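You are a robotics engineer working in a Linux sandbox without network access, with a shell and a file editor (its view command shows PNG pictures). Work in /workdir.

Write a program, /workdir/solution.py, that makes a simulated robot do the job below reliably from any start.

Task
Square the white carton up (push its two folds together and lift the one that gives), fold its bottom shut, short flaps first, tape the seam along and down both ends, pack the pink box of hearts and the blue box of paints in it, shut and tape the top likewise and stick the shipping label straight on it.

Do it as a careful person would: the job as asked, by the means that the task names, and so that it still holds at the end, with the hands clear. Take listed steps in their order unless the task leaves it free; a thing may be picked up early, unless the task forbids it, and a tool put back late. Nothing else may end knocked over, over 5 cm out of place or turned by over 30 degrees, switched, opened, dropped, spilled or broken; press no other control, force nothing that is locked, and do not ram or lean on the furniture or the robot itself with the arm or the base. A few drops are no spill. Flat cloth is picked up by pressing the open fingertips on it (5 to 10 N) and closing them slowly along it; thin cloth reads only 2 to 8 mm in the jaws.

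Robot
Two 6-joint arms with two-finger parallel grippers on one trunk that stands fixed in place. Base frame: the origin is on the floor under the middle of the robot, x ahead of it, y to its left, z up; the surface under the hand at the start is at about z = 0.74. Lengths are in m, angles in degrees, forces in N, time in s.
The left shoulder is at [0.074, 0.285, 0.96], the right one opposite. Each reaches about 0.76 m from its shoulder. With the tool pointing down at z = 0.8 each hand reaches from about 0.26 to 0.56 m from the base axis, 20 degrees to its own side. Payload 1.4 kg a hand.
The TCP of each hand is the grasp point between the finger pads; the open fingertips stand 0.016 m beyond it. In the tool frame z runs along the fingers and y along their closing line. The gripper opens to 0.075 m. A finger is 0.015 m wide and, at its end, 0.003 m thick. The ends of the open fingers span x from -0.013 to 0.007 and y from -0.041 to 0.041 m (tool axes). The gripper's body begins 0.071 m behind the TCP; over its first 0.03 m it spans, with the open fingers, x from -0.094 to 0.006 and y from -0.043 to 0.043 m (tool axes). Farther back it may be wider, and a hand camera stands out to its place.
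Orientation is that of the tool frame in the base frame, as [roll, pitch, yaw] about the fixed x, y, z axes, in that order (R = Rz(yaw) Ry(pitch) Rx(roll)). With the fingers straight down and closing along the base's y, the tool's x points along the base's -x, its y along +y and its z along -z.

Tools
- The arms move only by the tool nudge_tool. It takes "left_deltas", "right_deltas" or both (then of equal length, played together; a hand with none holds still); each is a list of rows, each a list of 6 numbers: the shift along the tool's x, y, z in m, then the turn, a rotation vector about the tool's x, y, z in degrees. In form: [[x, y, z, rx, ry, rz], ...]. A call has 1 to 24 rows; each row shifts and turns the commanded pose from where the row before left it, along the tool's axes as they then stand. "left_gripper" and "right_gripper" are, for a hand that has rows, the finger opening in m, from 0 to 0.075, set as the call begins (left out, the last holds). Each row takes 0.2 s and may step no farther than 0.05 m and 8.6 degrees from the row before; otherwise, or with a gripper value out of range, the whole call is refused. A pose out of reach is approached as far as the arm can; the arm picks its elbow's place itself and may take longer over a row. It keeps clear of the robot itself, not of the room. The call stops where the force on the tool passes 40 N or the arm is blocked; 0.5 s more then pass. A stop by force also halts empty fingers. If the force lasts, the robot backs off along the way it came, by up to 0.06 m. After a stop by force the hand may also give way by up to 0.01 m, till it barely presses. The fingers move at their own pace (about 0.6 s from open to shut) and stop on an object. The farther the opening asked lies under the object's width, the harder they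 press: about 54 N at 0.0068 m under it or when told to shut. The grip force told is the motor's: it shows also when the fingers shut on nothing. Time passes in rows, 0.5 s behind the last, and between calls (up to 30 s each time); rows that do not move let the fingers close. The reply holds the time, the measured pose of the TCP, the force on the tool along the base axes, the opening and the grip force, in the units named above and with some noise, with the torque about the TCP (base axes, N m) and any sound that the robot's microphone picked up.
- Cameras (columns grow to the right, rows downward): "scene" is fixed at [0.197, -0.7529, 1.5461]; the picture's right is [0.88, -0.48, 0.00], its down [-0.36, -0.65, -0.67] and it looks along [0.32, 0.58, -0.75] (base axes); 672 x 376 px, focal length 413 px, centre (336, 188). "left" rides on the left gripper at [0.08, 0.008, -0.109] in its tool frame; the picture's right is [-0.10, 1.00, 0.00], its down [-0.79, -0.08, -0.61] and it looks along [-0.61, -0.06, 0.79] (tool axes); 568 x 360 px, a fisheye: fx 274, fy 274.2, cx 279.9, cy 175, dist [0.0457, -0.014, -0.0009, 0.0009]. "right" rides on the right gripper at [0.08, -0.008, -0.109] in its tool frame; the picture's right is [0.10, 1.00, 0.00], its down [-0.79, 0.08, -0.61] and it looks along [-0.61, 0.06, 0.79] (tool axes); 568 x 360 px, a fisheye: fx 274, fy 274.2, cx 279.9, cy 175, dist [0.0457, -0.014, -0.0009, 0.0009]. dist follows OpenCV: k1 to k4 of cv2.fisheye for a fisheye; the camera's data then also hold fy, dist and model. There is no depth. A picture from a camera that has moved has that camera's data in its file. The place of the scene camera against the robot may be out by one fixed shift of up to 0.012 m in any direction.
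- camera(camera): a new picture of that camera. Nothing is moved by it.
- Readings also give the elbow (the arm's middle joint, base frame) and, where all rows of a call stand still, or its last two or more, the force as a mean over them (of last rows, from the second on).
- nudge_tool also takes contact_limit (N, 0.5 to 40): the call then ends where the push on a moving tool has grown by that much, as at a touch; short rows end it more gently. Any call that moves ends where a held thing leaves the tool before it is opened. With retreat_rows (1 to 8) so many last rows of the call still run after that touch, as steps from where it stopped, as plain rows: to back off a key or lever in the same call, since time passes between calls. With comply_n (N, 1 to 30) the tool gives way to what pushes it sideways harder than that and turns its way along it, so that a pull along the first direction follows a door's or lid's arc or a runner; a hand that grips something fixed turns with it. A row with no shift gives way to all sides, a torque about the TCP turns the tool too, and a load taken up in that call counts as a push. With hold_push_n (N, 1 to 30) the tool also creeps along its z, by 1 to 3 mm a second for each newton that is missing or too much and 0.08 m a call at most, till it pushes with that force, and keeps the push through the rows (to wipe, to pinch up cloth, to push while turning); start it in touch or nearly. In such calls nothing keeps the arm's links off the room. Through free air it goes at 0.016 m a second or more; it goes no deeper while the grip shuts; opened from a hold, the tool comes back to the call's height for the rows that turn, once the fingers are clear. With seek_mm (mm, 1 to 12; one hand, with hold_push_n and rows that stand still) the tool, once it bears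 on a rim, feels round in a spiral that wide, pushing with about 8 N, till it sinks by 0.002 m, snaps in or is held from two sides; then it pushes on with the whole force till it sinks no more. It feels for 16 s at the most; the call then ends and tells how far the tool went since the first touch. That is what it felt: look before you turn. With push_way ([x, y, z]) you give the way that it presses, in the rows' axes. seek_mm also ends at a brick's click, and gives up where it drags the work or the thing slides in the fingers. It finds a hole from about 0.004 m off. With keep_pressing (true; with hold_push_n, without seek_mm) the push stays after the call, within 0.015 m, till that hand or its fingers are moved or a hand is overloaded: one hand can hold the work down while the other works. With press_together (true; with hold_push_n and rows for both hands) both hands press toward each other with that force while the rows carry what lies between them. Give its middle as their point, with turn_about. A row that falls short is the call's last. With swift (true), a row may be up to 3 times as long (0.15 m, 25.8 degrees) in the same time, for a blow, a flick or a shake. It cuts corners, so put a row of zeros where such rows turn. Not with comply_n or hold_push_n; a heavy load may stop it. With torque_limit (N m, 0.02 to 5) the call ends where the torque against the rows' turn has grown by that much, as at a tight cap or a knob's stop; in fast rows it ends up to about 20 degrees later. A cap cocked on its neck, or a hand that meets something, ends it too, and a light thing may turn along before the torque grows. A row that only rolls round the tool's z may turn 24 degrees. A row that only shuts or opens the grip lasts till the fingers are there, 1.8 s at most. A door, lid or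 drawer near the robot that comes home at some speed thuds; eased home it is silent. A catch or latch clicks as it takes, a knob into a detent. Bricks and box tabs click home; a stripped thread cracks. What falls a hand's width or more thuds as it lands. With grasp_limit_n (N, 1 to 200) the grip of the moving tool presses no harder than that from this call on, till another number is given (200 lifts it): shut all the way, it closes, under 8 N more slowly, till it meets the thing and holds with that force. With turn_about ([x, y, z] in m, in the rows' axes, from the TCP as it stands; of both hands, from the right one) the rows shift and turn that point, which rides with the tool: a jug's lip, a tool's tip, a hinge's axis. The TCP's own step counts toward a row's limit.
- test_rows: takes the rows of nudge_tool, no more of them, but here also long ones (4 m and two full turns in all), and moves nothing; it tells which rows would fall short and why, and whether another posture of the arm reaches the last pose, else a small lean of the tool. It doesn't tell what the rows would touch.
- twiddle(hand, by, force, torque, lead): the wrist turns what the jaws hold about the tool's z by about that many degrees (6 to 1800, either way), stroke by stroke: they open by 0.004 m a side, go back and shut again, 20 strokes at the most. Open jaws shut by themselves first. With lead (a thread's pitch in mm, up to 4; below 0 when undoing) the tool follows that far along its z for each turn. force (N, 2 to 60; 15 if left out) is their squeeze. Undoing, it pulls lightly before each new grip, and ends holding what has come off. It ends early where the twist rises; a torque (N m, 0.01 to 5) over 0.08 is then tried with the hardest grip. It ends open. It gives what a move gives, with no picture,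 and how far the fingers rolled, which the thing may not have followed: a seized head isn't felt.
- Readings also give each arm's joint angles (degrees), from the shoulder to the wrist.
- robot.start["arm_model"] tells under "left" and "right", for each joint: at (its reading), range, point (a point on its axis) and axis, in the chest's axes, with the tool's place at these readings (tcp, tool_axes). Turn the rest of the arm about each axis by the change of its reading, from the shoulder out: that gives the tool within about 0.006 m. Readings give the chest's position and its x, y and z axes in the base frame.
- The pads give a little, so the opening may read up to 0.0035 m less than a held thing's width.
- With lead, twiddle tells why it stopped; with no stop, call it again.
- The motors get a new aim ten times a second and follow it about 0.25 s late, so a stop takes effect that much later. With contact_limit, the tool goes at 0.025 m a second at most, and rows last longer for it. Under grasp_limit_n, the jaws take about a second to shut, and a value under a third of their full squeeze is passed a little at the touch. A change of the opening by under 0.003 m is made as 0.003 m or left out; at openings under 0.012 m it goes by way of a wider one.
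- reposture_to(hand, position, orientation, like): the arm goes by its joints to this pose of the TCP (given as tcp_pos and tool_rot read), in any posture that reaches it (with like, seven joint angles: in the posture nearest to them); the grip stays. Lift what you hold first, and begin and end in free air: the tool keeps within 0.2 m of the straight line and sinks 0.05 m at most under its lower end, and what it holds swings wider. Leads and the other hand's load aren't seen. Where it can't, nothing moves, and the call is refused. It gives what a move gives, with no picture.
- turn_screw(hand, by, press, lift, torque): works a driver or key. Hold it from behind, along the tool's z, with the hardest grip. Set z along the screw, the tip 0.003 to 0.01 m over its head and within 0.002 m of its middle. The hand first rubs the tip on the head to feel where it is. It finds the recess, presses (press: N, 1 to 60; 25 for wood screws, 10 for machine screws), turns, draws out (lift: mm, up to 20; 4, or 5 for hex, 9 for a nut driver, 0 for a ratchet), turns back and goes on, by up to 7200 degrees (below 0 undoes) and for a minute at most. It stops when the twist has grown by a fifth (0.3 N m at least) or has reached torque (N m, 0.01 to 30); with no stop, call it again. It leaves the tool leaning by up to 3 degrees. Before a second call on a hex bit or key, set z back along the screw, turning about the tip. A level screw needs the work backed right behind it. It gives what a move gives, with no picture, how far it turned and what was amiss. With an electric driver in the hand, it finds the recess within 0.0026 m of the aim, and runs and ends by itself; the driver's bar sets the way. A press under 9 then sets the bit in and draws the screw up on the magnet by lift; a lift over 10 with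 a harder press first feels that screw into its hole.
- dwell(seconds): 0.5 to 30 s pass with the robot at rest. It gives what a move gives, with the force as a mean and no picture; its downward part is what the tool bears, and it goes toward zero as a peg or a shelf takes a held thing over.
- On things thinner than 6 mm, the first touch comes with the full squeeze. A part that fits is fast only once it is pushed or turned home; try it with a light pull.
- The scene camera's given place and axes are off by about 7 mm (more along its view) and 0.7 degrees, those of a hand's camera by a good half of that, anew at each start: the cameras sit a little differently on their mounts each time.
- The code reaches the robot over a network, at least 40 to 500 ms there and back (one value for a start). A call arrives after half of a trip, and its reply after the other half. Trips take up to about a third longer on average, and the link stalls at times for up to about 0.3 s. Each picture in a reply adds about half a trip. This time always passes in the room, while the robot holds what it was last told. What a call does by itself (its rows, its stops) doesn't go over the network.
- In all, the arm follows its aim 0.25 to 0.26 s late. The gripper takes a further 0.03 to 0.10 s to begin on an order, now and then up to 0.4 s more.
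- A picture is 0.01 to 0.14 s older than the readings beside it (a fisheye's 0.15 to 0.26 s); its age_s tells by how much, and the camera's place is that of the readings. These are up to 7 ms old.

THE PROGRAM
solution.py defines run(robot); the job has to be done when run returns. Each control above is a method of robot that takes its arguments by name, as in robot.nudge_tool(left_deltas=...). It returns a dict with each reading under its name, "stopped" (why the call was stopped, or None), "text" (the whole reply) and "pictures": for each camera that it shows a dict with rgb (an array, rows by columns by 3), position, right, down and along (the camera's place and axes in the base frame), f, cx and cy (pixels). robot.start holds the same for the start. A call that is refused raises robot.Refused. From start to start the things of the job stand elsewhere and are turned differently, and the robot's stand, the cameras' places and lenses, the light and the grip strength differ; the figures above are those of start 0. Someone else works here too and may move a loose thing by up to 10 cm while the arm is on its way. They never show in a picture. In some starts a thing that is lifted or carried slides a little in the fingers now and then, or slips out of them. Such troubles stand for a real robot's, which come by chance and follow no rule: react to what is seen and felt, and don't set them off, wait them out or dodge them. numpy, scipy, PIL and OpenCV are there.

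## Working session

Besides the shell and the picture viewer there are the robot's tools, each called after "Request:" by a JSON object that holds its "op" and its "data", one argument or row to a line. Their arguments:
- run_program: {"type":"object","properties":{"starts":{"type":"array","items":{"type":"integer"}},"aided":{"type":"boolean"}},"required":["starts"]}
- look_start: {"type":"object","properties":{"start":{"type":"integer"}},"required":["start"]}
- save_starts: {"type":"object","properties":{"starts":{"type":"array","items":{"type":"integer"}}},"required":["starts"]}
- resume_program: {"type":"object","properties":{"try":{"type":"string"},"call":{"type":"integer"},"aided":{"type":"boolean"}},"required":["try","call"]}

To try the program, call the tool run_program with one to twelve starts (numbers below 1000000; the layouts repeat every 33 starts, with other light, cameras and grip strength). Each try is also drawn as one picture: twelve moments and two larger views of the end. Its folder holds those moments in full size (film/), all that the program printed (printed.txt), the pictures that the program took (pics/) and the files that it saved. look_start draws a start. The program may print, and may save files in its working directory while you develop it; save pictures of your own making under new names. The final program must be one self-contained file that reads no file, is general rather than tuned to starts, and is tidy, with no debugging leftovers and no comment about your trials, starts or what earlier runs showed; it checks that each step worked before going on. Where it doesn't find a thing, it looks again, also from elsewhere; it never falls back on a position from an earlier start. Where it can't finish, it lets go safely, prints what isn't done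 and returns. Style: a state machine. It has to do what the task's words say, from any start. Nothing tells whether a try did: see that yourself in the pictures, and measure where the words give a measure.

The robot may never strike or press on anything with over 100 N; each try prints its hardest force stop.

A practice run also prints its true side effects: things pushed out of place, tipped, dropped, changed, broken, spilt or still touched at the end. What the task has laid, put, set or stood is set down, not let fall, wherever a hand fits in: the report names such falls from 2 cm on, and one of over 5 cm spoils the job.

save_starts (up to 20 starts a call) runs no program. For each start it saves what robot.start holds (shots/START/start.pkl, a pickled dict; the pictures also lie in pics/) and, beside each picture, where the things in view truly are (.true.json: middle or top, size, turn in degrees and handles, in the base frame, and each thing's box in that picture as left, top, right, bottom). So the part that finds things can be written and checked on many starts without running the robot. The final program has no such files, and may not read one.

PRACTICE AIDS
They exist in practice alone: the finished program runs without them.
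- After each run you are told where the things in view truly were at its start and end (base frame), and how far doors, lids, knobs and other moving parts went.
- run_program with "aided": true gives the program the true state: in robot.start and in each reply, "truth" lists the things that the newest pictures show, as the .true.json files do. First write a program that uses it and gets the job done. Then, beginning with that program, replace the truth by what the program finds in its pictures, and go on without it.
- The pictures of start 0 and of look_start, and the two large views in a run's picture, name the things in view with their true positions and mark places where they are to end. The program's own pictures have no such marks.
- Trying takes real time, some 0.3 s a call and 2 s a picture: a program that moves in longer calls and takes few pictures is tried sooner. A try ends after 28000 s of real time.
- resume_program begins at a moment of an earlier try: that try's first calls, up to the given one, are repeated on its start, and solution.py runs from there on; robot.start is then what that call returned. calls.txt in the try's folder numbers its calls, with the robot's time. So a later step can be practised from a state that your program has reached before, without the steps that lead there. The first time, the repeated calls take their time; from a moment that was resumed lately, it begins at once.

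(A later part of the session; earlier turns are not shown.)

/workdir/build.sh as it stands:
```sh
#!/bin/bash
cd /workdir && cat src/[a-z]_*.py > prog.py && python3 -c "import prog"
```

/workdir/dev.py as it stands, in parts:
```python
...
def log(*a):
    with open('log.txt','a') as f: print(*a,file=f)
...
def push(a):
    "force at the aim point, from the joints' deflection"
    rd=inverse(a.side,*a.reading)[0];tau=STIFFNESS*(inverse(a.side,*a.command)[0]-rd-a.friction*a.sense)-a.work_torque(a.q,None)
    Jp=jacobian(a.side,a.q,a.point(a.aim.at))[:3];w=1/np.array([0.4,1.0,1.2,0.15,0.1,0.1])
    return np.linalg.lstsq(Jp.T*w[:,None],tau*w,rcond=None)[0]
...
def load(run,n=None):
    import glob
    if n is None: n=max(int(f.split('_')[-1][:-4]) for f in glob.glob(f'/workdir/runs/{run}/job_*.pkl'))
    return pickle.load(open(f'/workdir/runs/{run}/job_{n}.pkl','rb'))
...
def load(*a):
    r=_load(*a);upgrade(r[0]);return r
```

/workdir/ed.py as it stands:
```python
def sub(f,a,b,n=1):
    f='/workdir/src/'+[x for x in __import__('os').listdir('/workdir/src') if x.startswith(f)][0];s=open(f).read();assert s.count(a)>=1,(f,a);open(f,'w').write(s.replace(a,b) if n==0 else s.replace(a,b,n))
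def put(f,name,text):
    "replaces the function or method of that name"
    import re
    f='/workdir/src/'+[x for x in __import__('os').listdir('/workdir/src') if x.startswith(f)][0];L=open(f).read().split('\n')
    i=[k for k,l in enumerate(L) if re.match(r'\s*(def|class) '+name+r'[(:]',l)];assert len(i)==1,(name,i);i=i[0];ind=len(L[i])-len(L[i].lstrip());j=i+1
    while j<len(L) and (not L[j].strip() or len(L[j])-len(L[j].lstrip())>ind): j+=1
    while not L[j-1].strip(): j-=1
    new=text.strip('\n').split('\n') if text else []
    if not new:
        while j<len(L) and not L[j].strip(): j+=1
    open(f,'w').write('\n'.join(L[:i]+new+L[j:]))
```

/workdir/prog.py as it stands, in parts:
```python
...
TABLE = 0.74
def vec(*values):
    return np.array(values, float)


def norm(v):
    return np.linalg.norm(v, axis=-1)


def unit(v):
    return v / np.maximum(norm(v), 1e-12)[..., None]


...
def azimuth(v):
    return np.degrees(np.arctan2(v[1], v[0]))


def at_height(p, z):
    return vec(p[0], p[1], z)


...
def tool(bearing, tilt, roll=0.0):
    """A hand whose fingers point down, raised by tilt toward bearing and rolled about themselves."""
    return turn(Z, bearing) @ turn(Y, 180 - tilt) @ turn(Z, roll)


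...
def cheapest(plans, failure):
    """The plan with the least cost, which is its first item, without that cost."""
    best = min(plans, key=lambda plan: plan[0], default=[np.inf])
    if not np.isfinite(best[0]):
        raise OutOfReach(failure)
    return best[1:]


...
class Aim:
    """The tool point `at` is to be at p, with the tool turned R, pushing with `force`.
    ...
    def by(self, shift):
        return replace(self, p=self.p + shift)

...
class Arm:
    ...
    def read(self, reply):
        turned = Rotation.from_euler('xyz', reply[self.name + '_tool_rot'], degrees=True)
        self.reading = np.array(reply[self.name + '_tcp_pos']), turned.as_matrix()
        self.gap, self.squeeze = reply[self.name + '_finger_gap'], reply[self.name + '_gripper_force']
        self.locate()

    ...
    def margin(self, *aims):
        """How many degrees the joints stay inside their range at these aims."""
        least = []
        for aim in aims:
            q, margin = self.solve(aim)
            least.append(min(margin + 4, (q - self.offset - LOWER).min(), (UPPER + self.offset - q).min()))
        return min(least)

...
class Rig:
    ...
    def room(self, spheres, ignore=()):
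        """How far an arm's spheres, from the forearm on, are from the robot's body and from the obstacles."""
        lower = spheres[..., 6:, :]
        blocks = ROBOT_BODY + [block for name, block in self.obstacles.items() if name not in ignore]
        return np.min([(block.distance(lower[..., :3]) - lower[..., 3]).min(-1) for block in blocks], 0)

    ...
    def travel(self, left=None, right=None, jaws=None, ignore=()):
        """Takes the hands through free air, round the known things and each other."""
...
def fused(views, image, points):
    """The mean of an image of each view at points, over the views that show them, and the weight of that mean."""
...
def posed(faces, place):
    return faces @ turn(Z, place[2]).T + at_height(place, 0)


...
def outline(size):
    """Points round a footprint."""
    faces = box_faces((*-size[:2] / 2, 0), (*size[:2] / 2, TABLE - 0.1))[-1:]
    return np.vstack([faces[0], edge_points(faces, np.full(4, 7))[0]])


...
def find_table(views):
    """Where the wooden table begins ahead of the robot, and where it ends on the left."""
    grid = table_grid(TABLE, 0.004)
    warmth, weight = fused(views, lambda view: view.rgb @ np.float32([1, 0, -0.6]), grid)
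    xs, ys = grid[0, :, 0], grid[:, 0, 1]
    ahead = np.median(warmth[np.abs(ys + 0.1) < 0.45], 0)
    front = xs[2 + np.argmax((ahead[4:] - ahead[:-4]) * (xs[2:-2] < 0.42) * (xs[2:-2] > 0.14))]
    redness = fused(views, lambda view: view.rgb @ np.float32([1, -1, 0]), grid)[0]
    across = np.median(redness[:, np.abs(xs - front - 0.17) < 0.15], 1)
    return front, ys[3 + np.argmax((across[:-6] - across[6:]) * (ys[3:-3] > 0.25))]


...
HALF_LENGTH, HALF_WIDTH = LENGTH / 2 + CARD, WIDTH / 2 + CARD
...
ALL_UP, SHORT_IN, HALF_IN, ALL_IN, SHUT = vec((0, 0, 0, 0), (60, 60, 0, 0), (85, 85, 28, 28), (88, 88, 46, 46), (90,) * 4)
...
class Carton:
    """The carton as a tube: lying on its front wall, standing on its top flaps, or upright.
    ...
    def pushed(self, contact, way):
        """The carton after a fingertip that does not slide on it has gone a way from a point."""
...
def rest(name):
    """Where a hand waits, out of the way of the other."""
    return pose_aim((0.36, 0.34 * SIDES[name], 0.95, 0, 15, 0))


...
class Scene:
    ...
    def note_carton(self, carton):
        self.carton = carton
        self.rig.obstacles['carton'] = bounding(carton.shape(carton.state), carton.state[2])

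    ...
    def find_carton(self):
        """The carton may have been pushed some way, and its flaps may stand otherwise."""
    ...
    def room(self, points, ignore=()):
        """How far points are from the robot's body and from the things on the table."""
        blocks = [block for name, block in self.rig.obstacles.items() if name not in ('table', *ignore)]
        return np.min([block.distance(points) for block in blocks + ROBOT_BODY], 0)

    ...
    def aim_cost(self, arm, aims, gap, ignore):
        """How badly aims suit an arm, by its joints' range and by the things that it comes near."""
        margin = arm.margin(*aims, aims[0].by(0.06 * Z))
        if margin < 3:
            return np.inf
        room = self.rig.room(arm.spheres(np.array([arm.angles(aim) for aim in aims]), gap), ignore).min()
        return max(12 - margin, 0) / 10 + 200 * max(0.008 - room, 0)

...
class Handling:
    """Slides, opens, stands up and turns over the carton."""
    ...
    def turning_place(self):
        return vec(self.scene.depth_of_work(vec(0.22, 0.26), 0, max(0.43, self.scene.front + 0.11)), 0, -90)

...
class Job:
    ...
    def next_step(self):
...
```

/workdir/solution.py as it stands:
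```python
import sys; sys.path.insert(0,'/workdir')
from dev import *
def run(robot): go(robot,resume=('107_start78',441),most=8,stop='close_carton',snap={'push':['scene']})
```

```bash
cd /workdir && ./lg 441 475 108_start78 | grep -v "fit " | cut -c1-200;  grep -E "^==|^!!" runs/108_start78/log.txt | cut -c1-200
```

```text
== #441 0s recover
#442 draw_back:587 l e[-3 -1 -1] 1d F[-2 2 1] R1 g75 r e[5 -8 13] 1d F[2 0 -2] R1 g75 BW=90 Bb=90 Fb=90 Rb=90 |417 -271 885 y29 t180
#444 963s recover:2999 l e[1 -1 1] 1d F[0 0 -1] R2 g75 r e[3 -8 14] 1d F[2 1 -6] R4 g75 BW=90 Bb=90 Fb=90 Rb=90 |417 -271 885 y29 t180
#447 look_again:1604 l e[-10 -5 6] 2d F[4 -1 -4] R2 g75 BW=90 Bb=90 Fb=90 Bt=5 |417 -271 885 y29 t180
#449 look_again:1604 r e[-1 -6 10] 1d F[5 3 -5] R2 g75 BW=90 Bb=90 Fb=90 Rb=90 Bt=5 |417 -271 885 y29 t180
#451 look_again:1604 l e[-4 2 -9] 1d F[-1 1 0] R5 g75 BW=90 Bb=90 Fb=90 Rb=90 Bt=5 |417 -271 885 y29 t180
#453 look_again:1604 r e[-1 -8 10] 1d F[8 7 -8] R2 g75 BW=90 Bb=90 Fb=90 Rb=90 Bt=5 |417 -271 885 y29 t180
#455 look_again:1604 l e[-4 -1 1] 2d F[1 0 -4] R5 g75 BW=90 Bb=90 Fb=90 Lb=90 Rb=90 Bt=5 |417 -271 885 y29 t180
#457 look_again:1604 r e[3 -8 12] 1d F[5 3 -3] R4 g75 BW=90 Bb=90 Fb=90 Lb=90 Rb=90 Bt=5 |417 -271 885 y29 t180
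!! SETBACK Setback the carton is not as expected [('recover',3000),('take_stock',1510),('find_carton',1524),('measure',1673)]
== #458 1024s recover
#459 draw_back:587 l e[-4 0 -8] 1d F[0 1 0] R4 g75 r e[2 -3 16] 1d F[4 2 -3] R3 g75 BW=90 Bb=90 Fb=90 Lb=90 Rb=90 Bt=5 |417 -271 885 y29 t180
#460 1032s recover:2999 l e[-3 -2 -1] 1d F[0 0 -1] R3 g75 r e[2 -9 12] 1d F[2 1 -5] R3 g75 BW=90 Bb=90 Fb=90 Lb=90 Rb=90 Bt=5 |417 -271 885 y29 t180
#462 look_again:1604 l e[-9 1 1] 1d F[0 1 -3] R7 g75 BW=90 Bb=90 Fb=90 Lb=90 Rb=90 Bt=5 |417 -271 885 y29 t180
#464 look_again:1604 r e[1 -8 11] 1d F[5 3 -4] R3 g75 BW=90 Bb=90 Fb=90 Lb=90 Rb=90 Bt=5 |417 -271 885 y29 t180
#466 look_again:1604 l e[-11 5 -9] 2d F[2 0 -4] R2 g75 BW=90 Bb=90 Fb=90 Lb=90 Rb=90 Bt=5 |417 -271 885 y29 t180
#468 look_again:1604 r e[1 -5 12] 1d F[4 3 -4] R3 g75 BW=90 Bb=90 Fb=90 Lb=90 Rb=90 Bt=5 |417 -271 885 y29 t180
#470 look_again:1604 l e[-3 -3 0] 2d F[0 0 -1] R4 g75 BW=90 Bb=90 Fb=90 Lb=90 Rb=90 Bt=5 |417 -271 885 y29 t180
#472 look_again:1604 r e[5 -7 13] 1d F[5 2 -3] R3 g75 BW=90 Bb=90 Fb=90 Lb=90 Rb=90 Bt=5 |417 -271 885 y29 t180
!! SETBACK Setback the carton is not as expected [('recover',3000),('take_stock',1510),('find_carton',1524),('measure',1673)]
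== #473 1092s recover
#474 draw_back:587 l e[-3 0 -7] 1d F[0 1 1] R5 g75 r e[2 -3 12] 1d F[4 1 -2] R3 g75 BW=90 Bb=90 Fb=90 Rb=90 Bt=5 |417 -271 885 y29 t180
== #441 0s recover
!! SETBACK Setback the carton is not as expected [('recover', 3000), ('take_stock', 1510), ('find_carton', 1524), ('measure', 1673)]
== #458 1024s recover
!! SETBACK Setback the carton is not as expected [('recover', 3000), ('take_stock', 1510), ('find_carton', 1524), ('measure', 1673)]
== #473 1092s recover
!! SETBACK Setback the carton is not as expected [('recover', 3000), ('take_stock', 1510), ('find_carton', 1524), ('measure', 1673)]
== #491 1173s recover
!! SETBACK Setback the carton is not as expected [('recover', 3000), ('take_stock', 1510), ('find_carton', 1524), ('measure', 1673)]
== #510 1248s recover
!! SETBACK Setback the carton is not as expected [('recover', 3000), ('take_stock', 1510), ('find_carton', 1524), ('measure', 1673)]
== #526 1322s give_up
== #526 1322s recover
!! SETBACK Setback the carton is not as expected [('recover', 3000), ('take_stock', 1510), ('find_carton', 1524), ('measure', 1673)]
== #541 1391s recover
!! SETBACK Setback the carton is not as expected [('recover', 3000), ('take_stock', 1510), ('find_carton', 1524), ('measure', 1673)]
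== #559 1472s recover
!! SETBACK Setback the carton is not as expected [('recover', 3000), ('take_stock', 1510), ('find_carton', 1524), ('measure', 1673)]
== #577 1548s recover
!! SETBACK Setback the carton is not as expected [('recover', 3000), ('take_stock', 1510), ('find_carton', 1524), ('measure', 1673)]
```

```bash
cd /workdir
grep -E "^==" runs/106_start77/log.txt | sed -n '12,24p'; cat > x60.py <<'E'
from dev import *
import dev
class J(Job):
    def mess(self):
        for k in range(3):
            self.handling.push(self.scene.carton,vec(0.44,-0.3,-55))
            log('   expected',self.scene.carton.state[:3])
            self.rig.travel(rest('left'),rest('right'));self.scene.find_carton();log('   found',self.scene.carton.state[:3])
        return self.next_step()
_go=dev.go
def go(robot,**k): _go(robot,cls=J,**k)
E
```

```text
== #145 229s close_carton
== #145 229s fold_short_flaps
== #167 261s close_carton
== #167 261s fold_long_flaps
== #184 294s close_carton
== #184 294s press_long_flaps
== #195 314s close_carton
== #195 314s take_gun
== #214 350s take_gun
== #232 379s tape
== #285 497s check_tape
== #292 512s turn_over
== #307 537s turn_over
```

```bash
cd /workdir && M=x60 ./rs 106_start77 292 "state='mess',most=3,stop='pack'"
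```

```text
(no output)
```

Request:
{"op": "resume_program", "data": {
  "try": "106_start77",
  "call": 292,
  "aided": true
}}

```text
start 77: the program ran to its end; ended at 711 s after 87 calls; force stops 0; side effects: none; picture: runs/109_start77/film.png
truly, at the start (base frame, m): white carton middle [0.353, -0.032, 0.742], turned -75.0 degrees; pink box of hearts middle [0.33, 0.167, 0.76], turned 158.0 degrees; white carton inside top [0.31, -0.044, 0.813], turned -75.0 degrees; blue box of paints middle [0.413, 0.393, 0.757], turned 32.0 degrees; shipping label middle [0.542, 0.226, 0.815], turned -62.0 degrees; white carton left bottom flap middle [0.266, -0.024, 0.748], turned to 0.0 degrees (shut 90.0, open 0.0); white carton front bottom flap middle [0.269, -0.054, 0.742], turned to 0.0 degrees (shut 90.0, open 0.0); white carton left wall middle [0.345, -0.003, 0.748], turned to 2.0 degrees (shut 90.0, open 0.0); white carton left top flap middle [0.425, 0.018, 0.748], turned to 0.0 degrees (shut 90.0, open 0.0); white carton front top flap middle [0.436, -0.01, 0.742], turned to 0.0 degrees (shut 90.0, open 0.0); white carton back bottom flap middle [0.305, -0.19, 0.751], turned to 0.0 degrees (shut 90.0, open 0.0); white carton back wall middle [0.389, -0.168, 0.751], turned to 178.0 degrees (shut 90.0, open 0.0); label feeder middle [0.571, 0.241, 0.777], turned -62.0 degrees; white carton back top flap middle [0.472, -0.146, 0.751], turned to 0.0 degrees (shut 90.0, open 0.0)
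truly, at the end (base frame, m): white carton middle [0.519, -0.234, 0.861], turned -68.0 degrees; pink box of hearts middle [0.304, 0.341, 0.76], turned 18.0 degrees; white carton inside top [0.585, -0.208, 0.906], turned -68.0 degrees; blue box of paints middle [0.413, 0.393, 0.757], turned 32.0 degrees; shipping label middle [0.542, 0.226, 0.815], turned -62.0 degrees; white carton left bottom flap middle [0.561, -0.147, 0.908], turned to 89.9 degrees (shut 90.0, open 0.0); white carton left wall middle [0.548, -0.113, 0.861], turned to 89.8 degrees (shut 90.0, open 0.0); white carton front bottom flap middle [0.552, -0.221, 0.912], turned to 90.2 degrees (shut 90.0, open 0.0); white carton back bottom flap middle [0.619, -0.195, 0.912], turned to 90.0 degrees (shut 90.0, open 0.0); white carton left top flap middle [0.548, -0.114, 0.779], turned to 1.2 degrees (shut 90.0, open 0.0); white carton back wall middle [0.652, -0.181, 0.861], turned to 90.2 degrees (shut 90.0, open 0.0); white carton right bottom flap middle [0.61, -0.269, 0.908], turned to 89.9 degrees (shut 90.0, open 0.0); white carton front top flap middle [0.518, -0.235, 0.775], turned to -1.3 degrees (shut 90.0, open 0.0); white carton right wall middle [0.623, -0.302, 0.861], turned to 89.8 degrees (shut 90.0, open 0.0); white carton back top flap middle [0.652, -0.182, 0.775], turned to 0.8 degrees (shut 90.0, open 0.0); white carton right top flap middle [0.623, -0.303, 0.779], turned to 0.0 degrees (shut 90.0, open 0.0)
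truly, parts that move: white carton left bottom flap turns from 90 (shut) to 0 (open) degrees: 0 at the start, 0 to 125.7 on the way, 89.9 at the end; white carton front bottom flap turns from 90 (shut) to 0 (open) degrees: 0 at the start, -0.2 to 90.4 on the way, 90.2 at the end; white carton left wall turns from 90 (shut) to 0 (open) degrees: 2 at the start, 2 to 135.1 on the way, 89.8 at the end; white carton left top flap turns from 90 (shut) to 0 (open) degrees: 0 at the start, 0 to 1.4 on the way, 1.2 at the end; white carton front top flap turns from 90 (shut) to 0 (open) degrees: 0 at the start, -1.3 to 3.6 on the way, -1.3 at the end; white carton back bottom flap turns from 90 (shut) to 0 (open) degrees: 0 at the start, -0.3 to 90.3 on the way, 90 at the end; white carton back wall turns from 90 (shut) to 0 (open) degrees: 178 at the start, 45 to 178 on the way, 90.2 at the end; white carton back top flap turns from 90 (shut) to 0 (open) degrees: 0 at the start, -0.4 to 2.2 on the way, 0.8 at the end
turn_over: the carton is out of reach
turn_over: the carton cannot be pushed
turn_over: the carton cannot be pushed
```

```bash
cd /workdir && grep -E "^==|^!!|expected|found|push" runs/109_start77/log.txt | cut -c1-170 | head -70
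```

```text
== #292 0s mess
#294 521s push:2349 r e[-1 2 -1] 1d F[0 0 0] R2 g75 BW=90 Bb=90 Fb=90 Lb=90 Rb=90 |348 -74 861 y-83 t90
#296 528s push:2350 l e[2 1 0] 0d F[0 -1 0] R2 g0 BW=90 Bb=90 Fb=90 Lb=90 Rb=90 |348 -74 861 y-83 t90
#297 529s push:2351 l e[4 -4 4] 1d F[0 0 -1] R3 g0 BW=90 Bb=90 Fb=90 Lb=90 Rb=90 |348 -74 861 y-83 t90
#298 532s push:2353 l e[0 1 2] 1d F[1 -1 -1] R5 g0 BW=90 Bb=90 Fb=90 Lb=90 Rb=90 |381 -163 861 y-71 t90
#299 534s push:2354 l e[0 2 -7] 1d F[0 0 1] R3 g0 BW=90 Bb=90 Fb=90 Lb=90 Rb=90 |381 -163 861 y-71 t90
   expected [  0.463  -0.141 -69.101]
   found [  0.459  -0.144 -71.269]
#310 558s push:2349 r e[0 -1 3] 1d F[1 0 -1] R2 g75 BW=90 Bb=90 Fb=90 Lb=90 Rb=90 |381 -163 861 y-71 t90
#311 563s push:2350 l e[-1 -2 0] 0d F[0 1 1] R1 g0 BW=90 Bb=90 Fb=90 Lb=90 Rb=90 |381 -163 861 y-71 t90
#312 564s push:2351 l e[2 -3 5] 1d F[0 0 0] R4 g0 BW=90 Bb=90 Fb=90 Lb=90 Rb=90 |381 -163 861 y-71 t90
#313 567s push:2353 l e[2 1 4] 0d F[0 -1 -2] R4 g0 BW=90 Bb=90 Fb=90 Lb=90 Rb=90 |430 -245 861 y-59 t90
#314 569s push:2354 l e[-1 3 -9] 1d F[0 0 0] R4 g0 BW=90 Bb=90 Fb=90 Lb=90 Rb=90 |430 -245 861 y-59 t90
   expected [  0.505  -0.208 -57.81 ]
   found [  0.503  -0.212 -59.199]
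#325 590s push:2349 r e[-1 1 -5] 0d F[-1 0 2] R2 g75 BW=90 Bb=90 Fb=90 Lb=90 Rb=90 |430 -245 861 y-59 t90
#327 600s push:2350 l e[1 -2 5] 1d F[1 -1 -2] R4 g0 BW=90 Bb=90 Fb=90 Lb=90 Rb=90 |430 -245 861 y-59 t90
#328 601s push:2351 l e[1 -1 5] 0d F[1 -1 -1] R4 g0 BW=90 Bb=90 Fb=90 Lb=90 Rb=90 |430 -245 861 y-59 t90
#329 603s push:2353 l e[0 -1 2] 0d F[1 -1 -1] R5 g0 BW=90 Bb=90 Fb=90 Lb=90 Rb=90 |457 -282 861 y-56 t90
#330 604s push:2354 l e[-1 1 -7] 1d F[-1 1 2] R4 g0 BW=90 Bb=90 Fb=90 Lb=90 Rb=90 |457 -282 861 y-56 t90
   expected [  0.529  -0.241 -55.298]
   found [  0.528  -0.248 -55.367]
== #340 620s turn_over
#342 634s shift/push:2349 l e[2 -2 0] 0d F[0 0 1] R3 g75 BW=90 Bb=90 Fb=90 Lb=90 Rb=90 |457 -282 861 y-56 t90
#343 638s shift/push:2350 r e[-3 4 -4] 1d F[-2 -2 4] R1 g0 BW=90 Bb=90 Fb=90 Lb=90 Rb=90 |457 -282 861 y-56 t90
#344 640s shift/push:2351 r e[0 3 -1] 0d F[-1 -1 1] R3 g0 BW=90 Bb=90 Fb=90 Lb=90 Rb=90 |457 -282 861 y-56 t90
#345 643s shift/push:2353 r e[1 0 3] 1d F[-1 -1 0] R5 g0 BW=90 Bb=90 Fb=90 Lb=90 Rb=90 |519 -234 861 y-68 t90
#346 644s shift/push:2354 r e[-3 1 -4] 1d F[-1 -1 2] R4 g0 BW=90 Bb=90 Fb=90 Lb=90 Rb=90 |519 -234 861 y-68 t90
!! SETBACK OutOfReach the carton is out of reach [('turn_over', 2917), ('shift', 2322), ('tumble', 2279), ('suited', 2270)]
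== #346 644s recover
== #358 662s turn_over
!! SETBACK OutOfReach the carton cannot be pushed [('turn_over', 2917), ('shift', 2326), ('push', 2348), ('plan_push', 2344), ('cheapest', 115)]
== #358 662s recover
== #369 686s turn_over
!! SETBACK OutOfReach the carton cannot be pushed [('turn_over', 2917), ('shift', 2326), ('push', 2348), ('plan_push', 2344), ('cheapest', 115)]
== #369 686s recover
== #379 709s turn_over
!! SETBACK OutOfReach the carton cannot be pushed [('turn_over', 2917), ('shift', 2326), ('push', 2348), ('plan_push', 2344), ('cheapest', 115)]
```

```bash
cd /workdir && python3 - <<'E'
from ed import *
put('i','plan_push','''
    def pushes(self, carton, place):
        """Costs of pushes, each with its point on a wall, its way, and the carton as it is to be expected after it."""
        halves = HALF_LENGTH * carton.u, HALF_WIDTH * carton.v
        for (out, along), side, share, length in product((halves, halves[::-1]), (1, -1), np.linspace(-0.8, 0.8, 7),
                                                         (0.02, 0.04, 0.06, 0.09)):
            contact, way = at_height(carton.rim + side * out + share * along, TABLE + 0.06), -side * length * unit(out)
            after = carton.pushed(contact, way)
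            off, points = after.state[:3] - place, posed(outline(2 * vec(HALF_LENGTH, HALF_WIDTH)), after.state)
            cramped = max(0.015 - self.scene.room(points, ['carton']).min(), self.scene.front - points[:, 0].min(), 0)
            yield 60 * norm(off[:2]) + abs(off[2]) / 4 + 200 * (cramped + max(off[0] - 0.04, 0)), contact, way, after

    def plan_push(self, carton, place):
        plans = [(np.inf,)]
        for least, contact, way, after in sorted(self.pushes(carton, place), key=lambda each: each[0])[:90]:
            if least > plans[-1][0]:
                break
            for arm, swing, tilt, roll in product(self.rig.arms.values(), range(-70, 71, 35), (35, 50, 65), (90, -90)):
                aim = Aim(contact, tool(azimuth(way) + swing, tilt, roll))
                cost = (least + abs(swing) / 90 + self.scene.aim_cost(arm, [aim.by(-0.022 * unit(way))], 0, ())
                        + self.scene.aim_cost(arm, [aim.by(way)], 0, ['carton']))
                if cost < plans[-1][0]:
                    plans.append((cost, arm, aim, way, after))
        return cheapest(plans, 'the carton cannot be pushed')
''')
E
./build.sh; cat > t59.py <<'E'
from dev import *
import time
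job=load('109_start77')[0];h=job.handling;sc=job.scene
for st in ((0.528,-0.248,-55),(0.5,-0.21,-59),(0.44,-0.27,-88),(0.46,0,-125),(0.52,-0.1,-120)):
    c=Carton('bottom up',np.r_[st,90,SHUT])
    for k in range(3):
        sc.note_carton(c);t0=time.time()
        try: arm,aim,way,c2=h.plan_push(c,h.turning_place())
        except Setback as e: print(c.state[:3],e);break
        print(c.state[:3],arm.name,aim.R[:,2].round(2),way,'m%.0f'%arm.margin(aim,aim.by(way)),c2.state[:3],'%.0fs'%(time.time()-t0),flush=True);c=c2
E
timeout 200 python3 t59.py
```

```text
[  0.528  -0.248 -55.   ] right [ 0.44  0.63 -0.64] [-0.052  0.074 -0.   ] m28 [  0.476  -0.174 -55.   ] 0s
[  0.476  -0.174 -55.   ] right [ 0.33  0.47 -0.82] [-0.052  0.074 -0.   ] m55 [  0.455  -0.101 -69.757] 0s
[  0.455  -0.101 -69.757] right [ 0.15  0.55 -0.82] [-0.031  0.084 -0.   ] m53 [  0.454  -0.025 -84.515] 0s
[  0.5   -0.21 -59.  ] right [ 0.36  0.45 -0.82] [-0.046  0.077 -0.   ] m54 [  0.475  -0.131 -69.888] 0s
[  0.475  -0.131 -69.888] right [ 0.15  0.55 -0.82] [-0.031  0.085 -0.   ] m45 [  0.465  -0.048 -80.777] 0s
[  0.465  -0.048 -80.777] right [-0.09  0.57 -0.82] [-0.01   0.059 -0.   ] m33 [  0.468   0.008 -87.615] 0s
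[  0.44  -0.27 -88.  ] right [ 0.31  0.48 -0.82] [-0.003  0.09  -0.   ] m47 [  0.437  -0.18  -88.   ] 0s
[  0.437  -0.18  -88.   ] right [-0.02  0.57 -0.82] [-0.003  0.09  -0.   ] m26 [  0.434  -0.09  -88.   ] 0s
[  0.434  -0.09  -88.   ] right [-0.02  0.57 -0.82] [-0.003  0.09  -0.   ] m38 [  0.431  -0.    -88.   ] 0s
[   0.46    0.   -125.  ] left [-0.   -0.57 -0.82] [-0.052 -0.074  0.   ] m42 [   0.439   -0.073 -110.243] 0s
[   0.439   -0.073 -110.243] right [ 0.2   0.54 -0.82] [ 0.031  0.084 -0.   ] m55 [  0.441   0.003 -95.485] 0s
[  0.441   0.003 -95.485] left [ 0.57 -0.05 -0.82] [ 0.02  -0.002  0.   ] m55 [  0.455   0.007 -91.101] 0s
[   0.52   -0.1  -120.  ] right [ 0.16  0.89 -0.42] [-0.078  0.045 -0.   ] m17 [   0.442   -0.055 -120.   ] 0s
[   0.442   -0.055 -120.   ] right [ 0.29  0.5  -0.82] [ 0.045  0.078 -0.   ] m59 [   0.457    0.02  -105.243] 0s
[   0.457    0.02  -105.243] left [-0.15 -0.55 -0.82] [-0.024 -0.087  0.   ] m32 [  0.462  -0.056 -90.485] 0s
```

```bash
cd /workdir && cat > lint.py <<'E'
import ast,re,collections
s=open('/workdir/prog.py').read();t=ast.parse(s);words=collections.Counter(re.findall(r'\w+',s))
names=[n.name for n in ast.walk(t) if isinstance(n,(ast.FunctionDef,ast.ClassDef))]
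for n in t.body:
    if isinstance(n,ast.Assign): names+=[x.id for tg in n.targets for x in ast.walk(tg) if isinstance(x,ast.Name)]
    if isinstance(n,(ast.Import,ast.ImportFrom)): names+=[a.asname or a.name for a in n.names]
print('unused',[n for n in names if words[n]<2])
for f in ast.walk(t):
    if isinstance(f,ast.FunctionDef):
        st={x.id for x in ast.walk(f) if isinstance(x,ast.Name) and isinstance(x.ctx,ast.Store)}|{a.arg for a in f.args.args};ld={x.id for x in ast.walk(f) if isinstance(x,ast.Name) and isinstance(x.ctx,ast.Load)}
        u=st-ld-{'_','self','cls'}
        if u: print(f.name,u)
print('long',[(i+1,len(l)) for i,l in enumerate(s.split('\n')) if len(l)>120])
E
python3 lint.py; sed -n 1,30p src/a_geometry.py; cat src/k_label.py
```

```text
unused ['on_plane']
find_table {'weight'}
long [(686, 122), (758, 122), (944, 122), (1152, 136), (1188, 124), (1209, 122), (1239, 130), (1244, 125), (1279, 125), (1326, 122), (1330, 123), (1340, 122), (1530, 126), (1545, 125), (1729, 124), (1784, 127), (1813, 129), (1883, 126), (1891, 131), (2009, 123), (2021, 127), (2028, 132), (2127, 121), (2249, 122), (2311, 121), (2532, 123), (2558, 127), (2745, 123)]
"""Square up, fold, tape, pack and label a carton with a two-armed robot.

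The program is a state machine (class Job). Lengths are in m, angles in degrees, forces in N,
all in the robot's base frame unless a name says otherwise.
"""
from collections import Counter
from contextlib import suppress
from copy import copy
from dataclasses import dataclass, field, replace
from functools import partial
from itertools import combinations, product

import cv2
import numpy as np
from scipy.optimize import lsq_linear
from scipy.spatial.transform import Rotation


class Setback(Exception):
    """A step did not give the result that it should."""


class OutOfReach(Setback):
    """No plan for a step was found."""


TROUBLES = Setback, ValueError, IndexError, cv2.error  # the last three come of pictures that show too little


# ---------------------------------------------------------------- geometry


# ---------------------------------------------------------------- the label

BITE = 0.017  # how far the fingertips reach over the label's free end
LABEL_ACROSS = -0.028
STRAIGHT = 8


def label_pinch(place, z, bend, swing, roll):
    """Flat jaws on the label's near end, bent down toward its far end and swung round in their own plane."""
    tip = at_height(place, z) - (LABEL[0] / 2 - BITE + 0.01 * abs(sin(swing))) * heading(place[2])
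    return Aim(tip, turn(Z, place[2]) @ turn(Y, bend) @ turn(Z, swing) @ tool(0, 90, roll))


def patch(place, z, size):
    """A level grid of points, 1 mm apart, along and across a place."""
    along, across = np.meshgrid(*(np.arange(-side / 2, side / 2, 0.001) for side in size[:2]))
    return posed(np.dstack([along, across, np.full_like(along, z)]), place)


def shades(views, points):
    """The brightness at the points; those that no picture shows count as blank paper."""
    shade, weight = fused(views, lambda view: np.float32(view.rgb[..., 1]), points)
    return cv2.GaussianBlur(np.float32(np.where(weight > 0, shade, np.percentile(shade, 85))), (0, 0), 1.2)


class Labelling:
    """The left hand peels the label off and lays it on the carton; the right hand presses it down."""

    def __init__(self, scene):
        self.scene, self.rig = scene, scene.rig
        self.left, self.right = self.rig.left, self.rig.right
        self.hold = self.print = None
        self.laid = False

    def goal(self):
        carton = self.scene.carton
        return at_height(carton.at(0, LABEL_ACROSS), carton.state[2])

    def cost(self, aim, ignore):
        return self.scene.aim_cost(self.left, [aim, aim.back(0.04)], 0.03, [ignore])

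    def plans(self):
        """Costs, each with a pinch on the feeder, and the bend, swing and roll of the jaws on the carton."""
        for swing, roll in product(range(-40, 41, 10), (90, -90)):
            taking = [(self.cost(aim, 'label') + bend / 15, aim) for bend in range(15, 61, 5)
                      for aim in [label_pinch(self.scene.places['label'], LABEL_HEIGHT, bend, swing, roll)]]
            laying = [(self.cost(label_pinch(self.goal(), self.scene.carton.rim[2], bend, swing, roll), 'carton')
                       + bend / 15, bend) for bend in range(25, 51, 5)]
            (cost, pinch), (more, bend) = min(taking, key=lambda pair: pair[0]), min(laying)
            yield cost + more + abs(swing) / 30, pinch, (bend, swing, roll)

    def better_place(self):
        """Where the carton is to go if it stands in the hand's way to the label, or None."""
        carton, nearest, costs = self.scene.carton, max(self.scene.front + 0.06, 0.36), {}
        for place in [None, *product((nearest, nearest + 0.04), (-0.11, -0.15), (-88, -100))]:
            self.scene.note_carton(replace(carton, state=np.r_[place, carton.state[3:]]) if place else carton)
            costs[place] = min(plan[0] for plan in self.plans()) + (1.5 - 10 * place[1] if place else 0)
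        self.scene.note_carton(carton)
        return min(costs, key=costs.get)

    def hover(self):
        """Looks at the label from two sides, and takes the open jaws in front of it."""
        scene, views = self.scene, []
        for _ in range(2):
            views = scene.look_again(self.left, at_height(scene.places['label'], LABEL_HEIGHT), views)
        self.print = shades(views, patch(scene.find('label', [self.left], views), LABEL_HEIGHT, LABEL - 0.008))
        pinch, self.hold = cheapest(self.plans(), 'the label is out of reach')
        self.rig.travel(left=pinch.back(0.045), jaws={'left': 0.03})
        return pinch

    def peel(self):
        rig = self.rig
        rig.travel(right=rest('right'))
        pinch, place = self.scene.approach('label', self.hover, 0.02, [self.left])
        self.scene.note('label', place)
        rig.move(left=pinch.back(0.025), times=2)
        rig.move(left=pinch, times=2, step=0.01)
        rig.grip(left=0)
        self.left.load = Load('label', 0, TIP, beads(TIP, TIP + 0.07 * Z, 0.02, 3))
        way = heading(place[2])
        for up, back in ((0.01, 0.004), (0.025, 0.01), (0.05, 0.02), (0.09, 0.03)):
            rig.move(left=pinch.by(up * Z - back * way), gain=0, step=0.008)

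    def print_near(self, place, z, views, least=0.5):
        """How far the label's print is turned and shifted from a place, or None if it does not show there."""
        matches = []
        for angle in range(-30, 31):
            match = cv2.matchTemplate(shades(views, patch(place + angle * Z, z, LABEL + 0.05)), self.print,
                                      cv2.TM_CCOEFF_NORMED)
            _, score, _, corner = cv2.minMaxLoc(match)
            matches.append((score, angle, 0.001 * norm(corner - vec(*match.shape[::-1]) / 2)))
        return max(matches)[1:] if max(matches)[0] > least else None

    def on_feeder(self):
        """Whether the print still shows on the feeder, to the left hand from where it is or from above."""
        place = self.scene.places['label']
        views = [self.rig.look('left')] if self.left.load else \
            self.scene.look_again(self.left, at_height(place, LABEL_HEIGHT), [], -Z)
        return self.print_near(place, LABEL_HEIGHT, views, 0.65) is not None

    def on_carton(self):
        z, views = self.scene.carton.rim[2], []
        points = patch(self.goal(), z, LABEL + 0.02)
        for _ in range(3):
            views = self.scene.look_again(self.right, points.mean((0, 1)), views, -Z)
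            if np.any([view.shows(points) for view in views], 0).mean() > 0.9:
                break
        return self.print_near(self.goal(), z, views)

    def dab(self, along):
        carton = self.scene.carton
        aim = self.right.eased(Aim(carton.at(along, LABEL_ACROSS), tool(carton.state[2] + 180, 8)))
        self.rig.move(right=aim.by(0.012 * Z), jaws={'right': 0.036})
        self.rig.move(right=[aim.pushing(-Z), aim.pushing(-6 * Z)], gain=0, step=0.005)
        return aim

    def lay(self):
        rig, carton = self.rig, self.scene.carton
        aim, u = label_pinch(self.goal(), carton.rim[2] + 0.006, *self.hold), carton.u
        rig.travel(aim.by(0.09 * Z + 0.012 * u), Aim(carton.at(0.09, LABEL_ACROSS, 0.05), tool(carton.state[2] + 180, 15)))
        rig.move(left=aim.by(0.06 * Z + 0.012 * u), times=2)
        for up, ahead in ((0.04, 0.01), (0.02, 0.004), (0, 0)):
            rig.move(left=aim.by(up * Z + ahead * u), step=0.006)
        for along in (0.035, 0.01):
            press = self.dab(along)
            if along > 0.02:
                rig.move(right=press.by(0.015 * Z), gain=0)
        self.left.load, self.laid = None, True
        rig.move(left=aim.by(0.005 * Z), jaws={'left': 0.012}, gain=0, still=4)
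        rig.move(left=aim.by(0.005 * Z).back(0.025), gain=0, step=0.006)
        rig.move(left=aim.by(0.02 * Z).back(0.07), gain=0)
        rig.move(right=press.by(0.015 * Z), gain=0)
        rig.travel(left=rest('left'))

    def smooth(self):
        for along in (-0.005, -0.022, -0.039, 0.022, 0.039):
            self.rig.move(right=self.dab(along).by(0.015 * Z), gain=0)
        self.rig.move(right=self.right.aim.by(0.04 * Z), free=True)
```

```bash
cd /workdir && python3 - <<'E'
from ed import *
put('c','on_plane','')
sub('e','warmth, weight = fused(views, lambda view: view.rgb @ np.float32([1, 0, -0.6]), grid)','warmth = fused(views, lambda view: view.rgb @ np.float32([1, 0, -0.6]), grid)[0]')
E
./build.sh && cp prog.py solution.py && mkdir -p keep && cp prog.py keep/v110.py
```

```text
(no output)
```

Request:
{"op": "run_program", "data": {
  "starts": [79,80,81,82,83,84,85,86,87,88,89,90],
  "aided": false
}}

```text
start 79: the program ran to its end; ended at 1189 s after 607 calls; force stops 0; side effects: none; picture: runs/110_start79/film.png
truly, at the start (base frame, m): white carton middle [0.408, -0.134, 0.742], turned -65.0 degrees; pink box of hearts middle [0.412, 0.054, 0.76], turned 103.0 degrees; white carton inside top [0.368, -0.152, 0.813], turned -65.0 degrees; blue box of paints middle [0.484, 0.177, 0.757], turned 99.0 degrees; shipping label middle [0.627, 0.048, 0.815], turned -75.0 degrees; white carton left bottom flap middle [0.321, -0.141, 0.748], turned to 0.0 degrees (shut 90.0, open 0.0); white carton front bottom flap middle [0.33, -0.17, 0.742], turned to 0.0 degrees (shut 90.0, open 0.0); white carton left wall middle [0.395, -0.106, 0.748], turned to 2.0 degrees (shut 90.0, open 0.0); white carton back bottom flap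 middle [0.388, -0.297, 0.751], turned to 0.0 degrees (shut 90.0, open 0.0); white carton left top flap middle [0.47, -0.072, 0.748], turned to 0.0 degrees (shut 90.0, open 0.0); white carton back wall middle [0.467, -0.261, 0.751], turned to 178.0 degrees (shut 90.0, open 0.0); white carton front top flap middle [0.486, -0.097, 0.742], turned to 0.0 degrees (shut 90.0, open 0.0); white carton right bottom flap middle [0.404, -0.322, 0.744], turned to -0.0 degrees (shut 90.0, open 0.0); white carton back top flap middle [0.545, -0.224, 0.751], turned to 0.0 degrees (shut 90.0, open 0.0)
truly, at the end (base frame, m): white carton middle [0.522, -0.079, 0.792], turned -86.0 degrees; shipping label middle [0.425, -0.083, 0.845], turned -176.0 degrees; white carton right top flap middle [0.455, -0.15, 0.839], turned to 89.7 degrees (shut 90.0, open 0.0); white carton right wall middle [0.458, -0.186, 0.792], turned to 89.8 degrees (shut 90.0, open 0.0); white carton back top flap middle [0.414, -0.087, 0.843], turned to 90.1 degrees (shut 90.0, open 0.0); white carton back wall middle [0.379, -0.09, 0.792], turned to 90.2 degrees (shut 90.0, open 0.0); white carton front top flap middle [0.487, -0.081, 0.843], turned to 90.1 degrees (shut 90.0, open 0.0); white carton left top flap middle [0.446, -0.018, 0.839], turned to 89.7 degrees (shut 90.0, open 0.0); white carton left wall middle [0.443, 0.017, 0.792], turned to 89.8 degrees (shut 90.0, open 0.0); red tape gun middle [0.595, -0.55, 0.769], turned 24.0 degrees
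truly, parts that move: white carton left bottom flap turns from 90 (shut) to 0 (open) degrees: 0 at the start, 0 to 121.9 on the way, 89.7 at the end; white carton front bottom flap turns from 90 (shut) to 0 (open) degrees: 0 at the start, 0 to 90.3 on the way, 90 at the end; white carton left wall turns from 90 (shut) to 0 (open) degrees: 2 at the start, 2 to 135 on the way, 89.8 at the end; white carton back bottom flap turns from 90 (shut) to 0 (open) degrees: 0 at the start, -0.5 to 90.3 on the way, 90 at the end; white carton left top flap turns from 90 (shut) to 0 (open) degrees: 0 at the start, 0 to 102.7 on the way, 89.7 at the end; white carton back wall turns from 90 (shut) to 0 (open) degrees: 178 at the start, 45 to 178 on the way, 90.2 at the end; white carton front top flap turns from 90 (shut) to 0 (open) degrees: 0 at the start, -0.9 to 90.3 on the way, 90.1 at the end; white carton right bottom flap turns from 90 (shut) to 0 (open) degrees: -0 at the start, -0 to 122.2 on the way, 89.7 at the end
Tape at the bottom, on the right wall, the seam and the left wall: [0.061 0.199 0.058] m
Tape at the top, on the right wall, the seam and the left wall: [0.08  0.199 0.08 ] m
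The label is turned by 0 degrees and lies 0.005 m from its goal.
The job is done.

start 80: the program ran to its end; ended at 1360 s after 628 calls; force stops 0; side effects: none; picture: runs/110_start80/film.png
truly, at the start (base frame, m): white carton middle [0.435, -0.037, 0.742], turned -33.0 degrees; pink box of hearts middle [0.532, 0.217, 0.76], turned -95.0 degrees; white carton inside top [0.41, -0.074, 0.813], turned -33.0 degrees; blue box of paints middle [0.376, 0.25, 0.757], turned -27.0 degrees; shipping label middle [0.684, 0.168, 0.815], turned -67.0 degrees; white carton left bottom flap middle [0.365, -0.09, 0.748], turned to 0.0 degrees (shut 90.0, open 0.0); white carton front bottom flap middle [0.388, -0.109, 0.742], turned to 0.0 degrees (shut 90.0, open 0.0); white carton left wall middle [0.409, -0.02, 0.748], turned to 2.0 degrees (shut 90.0, open 0.0); white carton left top flap middle [0.454, 0.049, 0.748], turned to 0.0 degrees (shut 90.0, open 0.0); white carton front top flap middle [0.481, 0.036, 0.742], turned to 0.0 degrees (shut 90.0, open 0.0); white carton back bottom flap middle [0.505, -0.185, 0.751], turned to 0.0 degrees (shut 90.0, open 0.0); white carton back wall middle [0.552, -0.112, 0.751], turned to 178.0 degrees (shut 90.0, open 0.0); white carton right bottom flap middle [0.533, -0.198, 0.744], turned to -0.0 degrees (shut 90.0, open 0.0); white carton back top flap middle [0.599, -0.04, 0.751], turned to 0.0 degrees (shut 90.0, open 0.0); label feeder middle [0.715, 0.181, 0.777], turned -67.0 degrees; red tape gun middle [0.563, -0.381, 0.769], turned 20.0 degrees
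truly, at the end (base frame, m): shipping label middle [0.424, -0.077, 0.845], turned -175.0 degrees; white carton right top flap middle [0.456, -0.145, 0.839], turned to 89.8 degrees (shut 90.0, open 0.0); white carton right wall middle [0.459, -0.181, 0.792], turned to 89.9 degrees (shut 90.0, open 0.0); white carton back top flap middle [0.415, -0.082, 0.843], turned to 90.1 degrees (shut 90.0, open 0.0); red tape gun middle [0.567, -0.382, 0.769], turned 20.0 degrees; white carton back wall middle [0.38, -0.084, 0.792], turned to 90.1 degrees (shut 90.0, open 0.0); white carton front top flap middle [0.488, -0.076, 0.843], turned to 90.1 degrees (shut 90.0, open 0.0); label feeder middle [0.715, 0.181, 0.777], turned -67.0 degrees
truly, parts that move: white carton left bottom flap turns from 90 (shut) to 0 (open) degrees: 0 at the start, 0 to 111.8 on the way, 89.7 at the end; white carton front bottom flap turns from 90 (shut) to 0 (open) degrees: 0 at the start, -5.1 to 90.3 on the way, 90 at the end; white carton left wall turns from 90 (shut) to 0 (open) degrees: 2 at the start, 2 to 135.1 on the way, 89.9 at the end; white carton left top flap turns from 90 (shut) to 0 (open) degrees: 0 at the start, -1.1 to 102.8 on the way, 89.8 at the end; white carton front top flap turns from 90 (shut) to 0 (open) degrees: 0 at the start, -0.3 to 90.3 on the way, 90.1 at the end; white carton back bottom flap turns from 90 (shut) to 0 (open) degrees: 0 at the start, -1.5 to 90.3 on the way, 90 at the end; white carton back wall turns from 90 (shut) to 0 (open) degrees: 178 at the start, 45 to 178 on the way, 90.1 at the end; white carton right bottom flap turns from 90 (shut) to 0 (open) degrees: -0 at the start, -0.1 to 124.4 on the way, 89.7 at the end
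Tape at the bottom, on the right wall, the seam and the left wall: [0.059 0.199 0.058] m
Tape at the top, on the right wall, the seam and the left wall: [0.08  0.199 0.08 ] m
The label is turned by 0 degrees and lies 0.003 m from its goal.
The job is done.

start 81: the program ran to its end; ended at 1415 s after 688 calls; force stops 0; side effects: none; picture: runs/110_start81/film.png
truly, at the start (base frame, m): white carton middle [0.533, -0.163, 0.742], turned -100.0 degrees; pink box of hearts middle [0.51, 0.025, 0.76], turned -106.0 degrees; white carton inside top [0.489, -0.156, 0.813], turned -100.0 degrees; blue box of paints middle [0.448, 0.193, 0.757], turned -60.0 degrees; shipping label middle [0.702, 0.046, 0.815], turned -66.0 degrees; white carton front bottom flap middle [0.448, -0.149, 0.742], turned to 0.0 degrees (shut 90.0, open 0.0); white carton left bottom flap middle [0.457, -0.12, 0.748], turned to 0.0 degrees (shut 90.0, open 0.0); white carton back bottom flap middle [0.424, -0.287, 0.751], turned to 0.0 degrees (shut 90.0, open 0.0); white carton right bottom flap middle [0.423, -0.317, 0.744], turned to -0.0 degrees (shut 90.0, open 0.0); white carton left wall middle [0.538, -0.134, 0.748], turned to 2.0 degrees (shut 90.0, open 0.0); white carton back wall middle [0.509, -0.301, 0.751], turned to 178.0 degrees (shut 90.0, open 0.0); white carton left top flap middle [0.619, -0.148, 0.748], turned to 0.0 degrees (shut 90.0, open 0.0); white carton front top flap middle [0.618, -0.178, 0.742], turned to 0.0 degrees (shut 90.0, open 0.0); white carton back top flap middle [0.594, -0.316, 0.751], turned to 0.0 degrees (shut 90.0, open 0.0)
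truly, at the end (base frame, m): white carton middle [0.518, -0.075, 0.792], turned -85.0 degrees; shipping label middle [0.415, -0.089, 0.845], turned -174.0 degrees; white carton right top flap middle [0.452, -0.147, 0.839], turned to 89.7 degrees (shut 90.0, open 0.0); white carton right wall middle [0.455, -0.183, 0.792], turned to 89.6 degrees (shut 90.0, open 0.0); white carton back top flap middle [0.41, -0.085, 0.843], turned to 90.0 degrees (shut 90.0, open 0.0); white carton back wall middle [0.375, -0.088, 0.792], turned to 90.4 degrees (shut 90.0, open 0.0); white carton front top flap middle [0.482, -0.078, 0.843], turned to 90.0 degrees (shut 90.0, open 0.0); white carton left top flap middle [0.441, -0.016, 0.839], turned to 89.7 degrees (shut 90.0, open 0.0); white carton left wall middle [0.438, 0.02, 0.792], turned to 89.6 degrees (shut 90.0, open 0.0); red tape gun middle [0.592, -0.582, 0.769], turned -7.0 degrees
truly, parts that move: white carton front bottom flap turns from 90 (shut) to 0 (open) degrees: 0 at the start, -0.9 to 90.3 on the way, 90.1 at the end; white carton left bottom flap turns from 90 (shut) to 0 (open) degrees: 0 at the start, 0 to 112.4 on the way, 89.7 at the end; white carton back bottom flap turns from 90 (shut) to 0 (open) degrees: 0 at the start, -1.5 to 90.3 on the way, 89.9 at the end; white carton right bottom flap turns from 90 (shut) to 0 (open) degrees: -0 at the start, -0.4 to 124.6 on the way, 89.7 at the end; white carton left wall turns from 90 (shut) to 0 (open) degrees: 2 at the start, 2 to 135 on the way, 89.6 at the end; white carton back wall turns from 90 (shut) to 0 (open) degrees: 178 at the start, 45 to 178 on the way, 90.4 at the end; white carton left top flap turns from 90 (shut) to 0 (open) degrees: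 0 at the start, 0 to 102.8 on the way, 89.7 at the end; white carton front top flap turns from 90 (shut) to 0 (open) degrees: 0 at the start, -0.8 to 90.3 on the way, 90 at the end
stand_up: the carton is not as expected
Tape at the bottom, on the right wall, the seam and the left wall: [0.061 0.199 0.061] m
Tape at the top, on the right wall, the seam and the left wall: [0.08  0.199 0.08 ] m
The label is turned by 0 degrees and lies 0.004 m from its goal.
The job is done.

start 82: the program ran to its end; ended at 1455 s after 629 calls; force stops 0; side effects: none; picture: runs/110_start82/film.png
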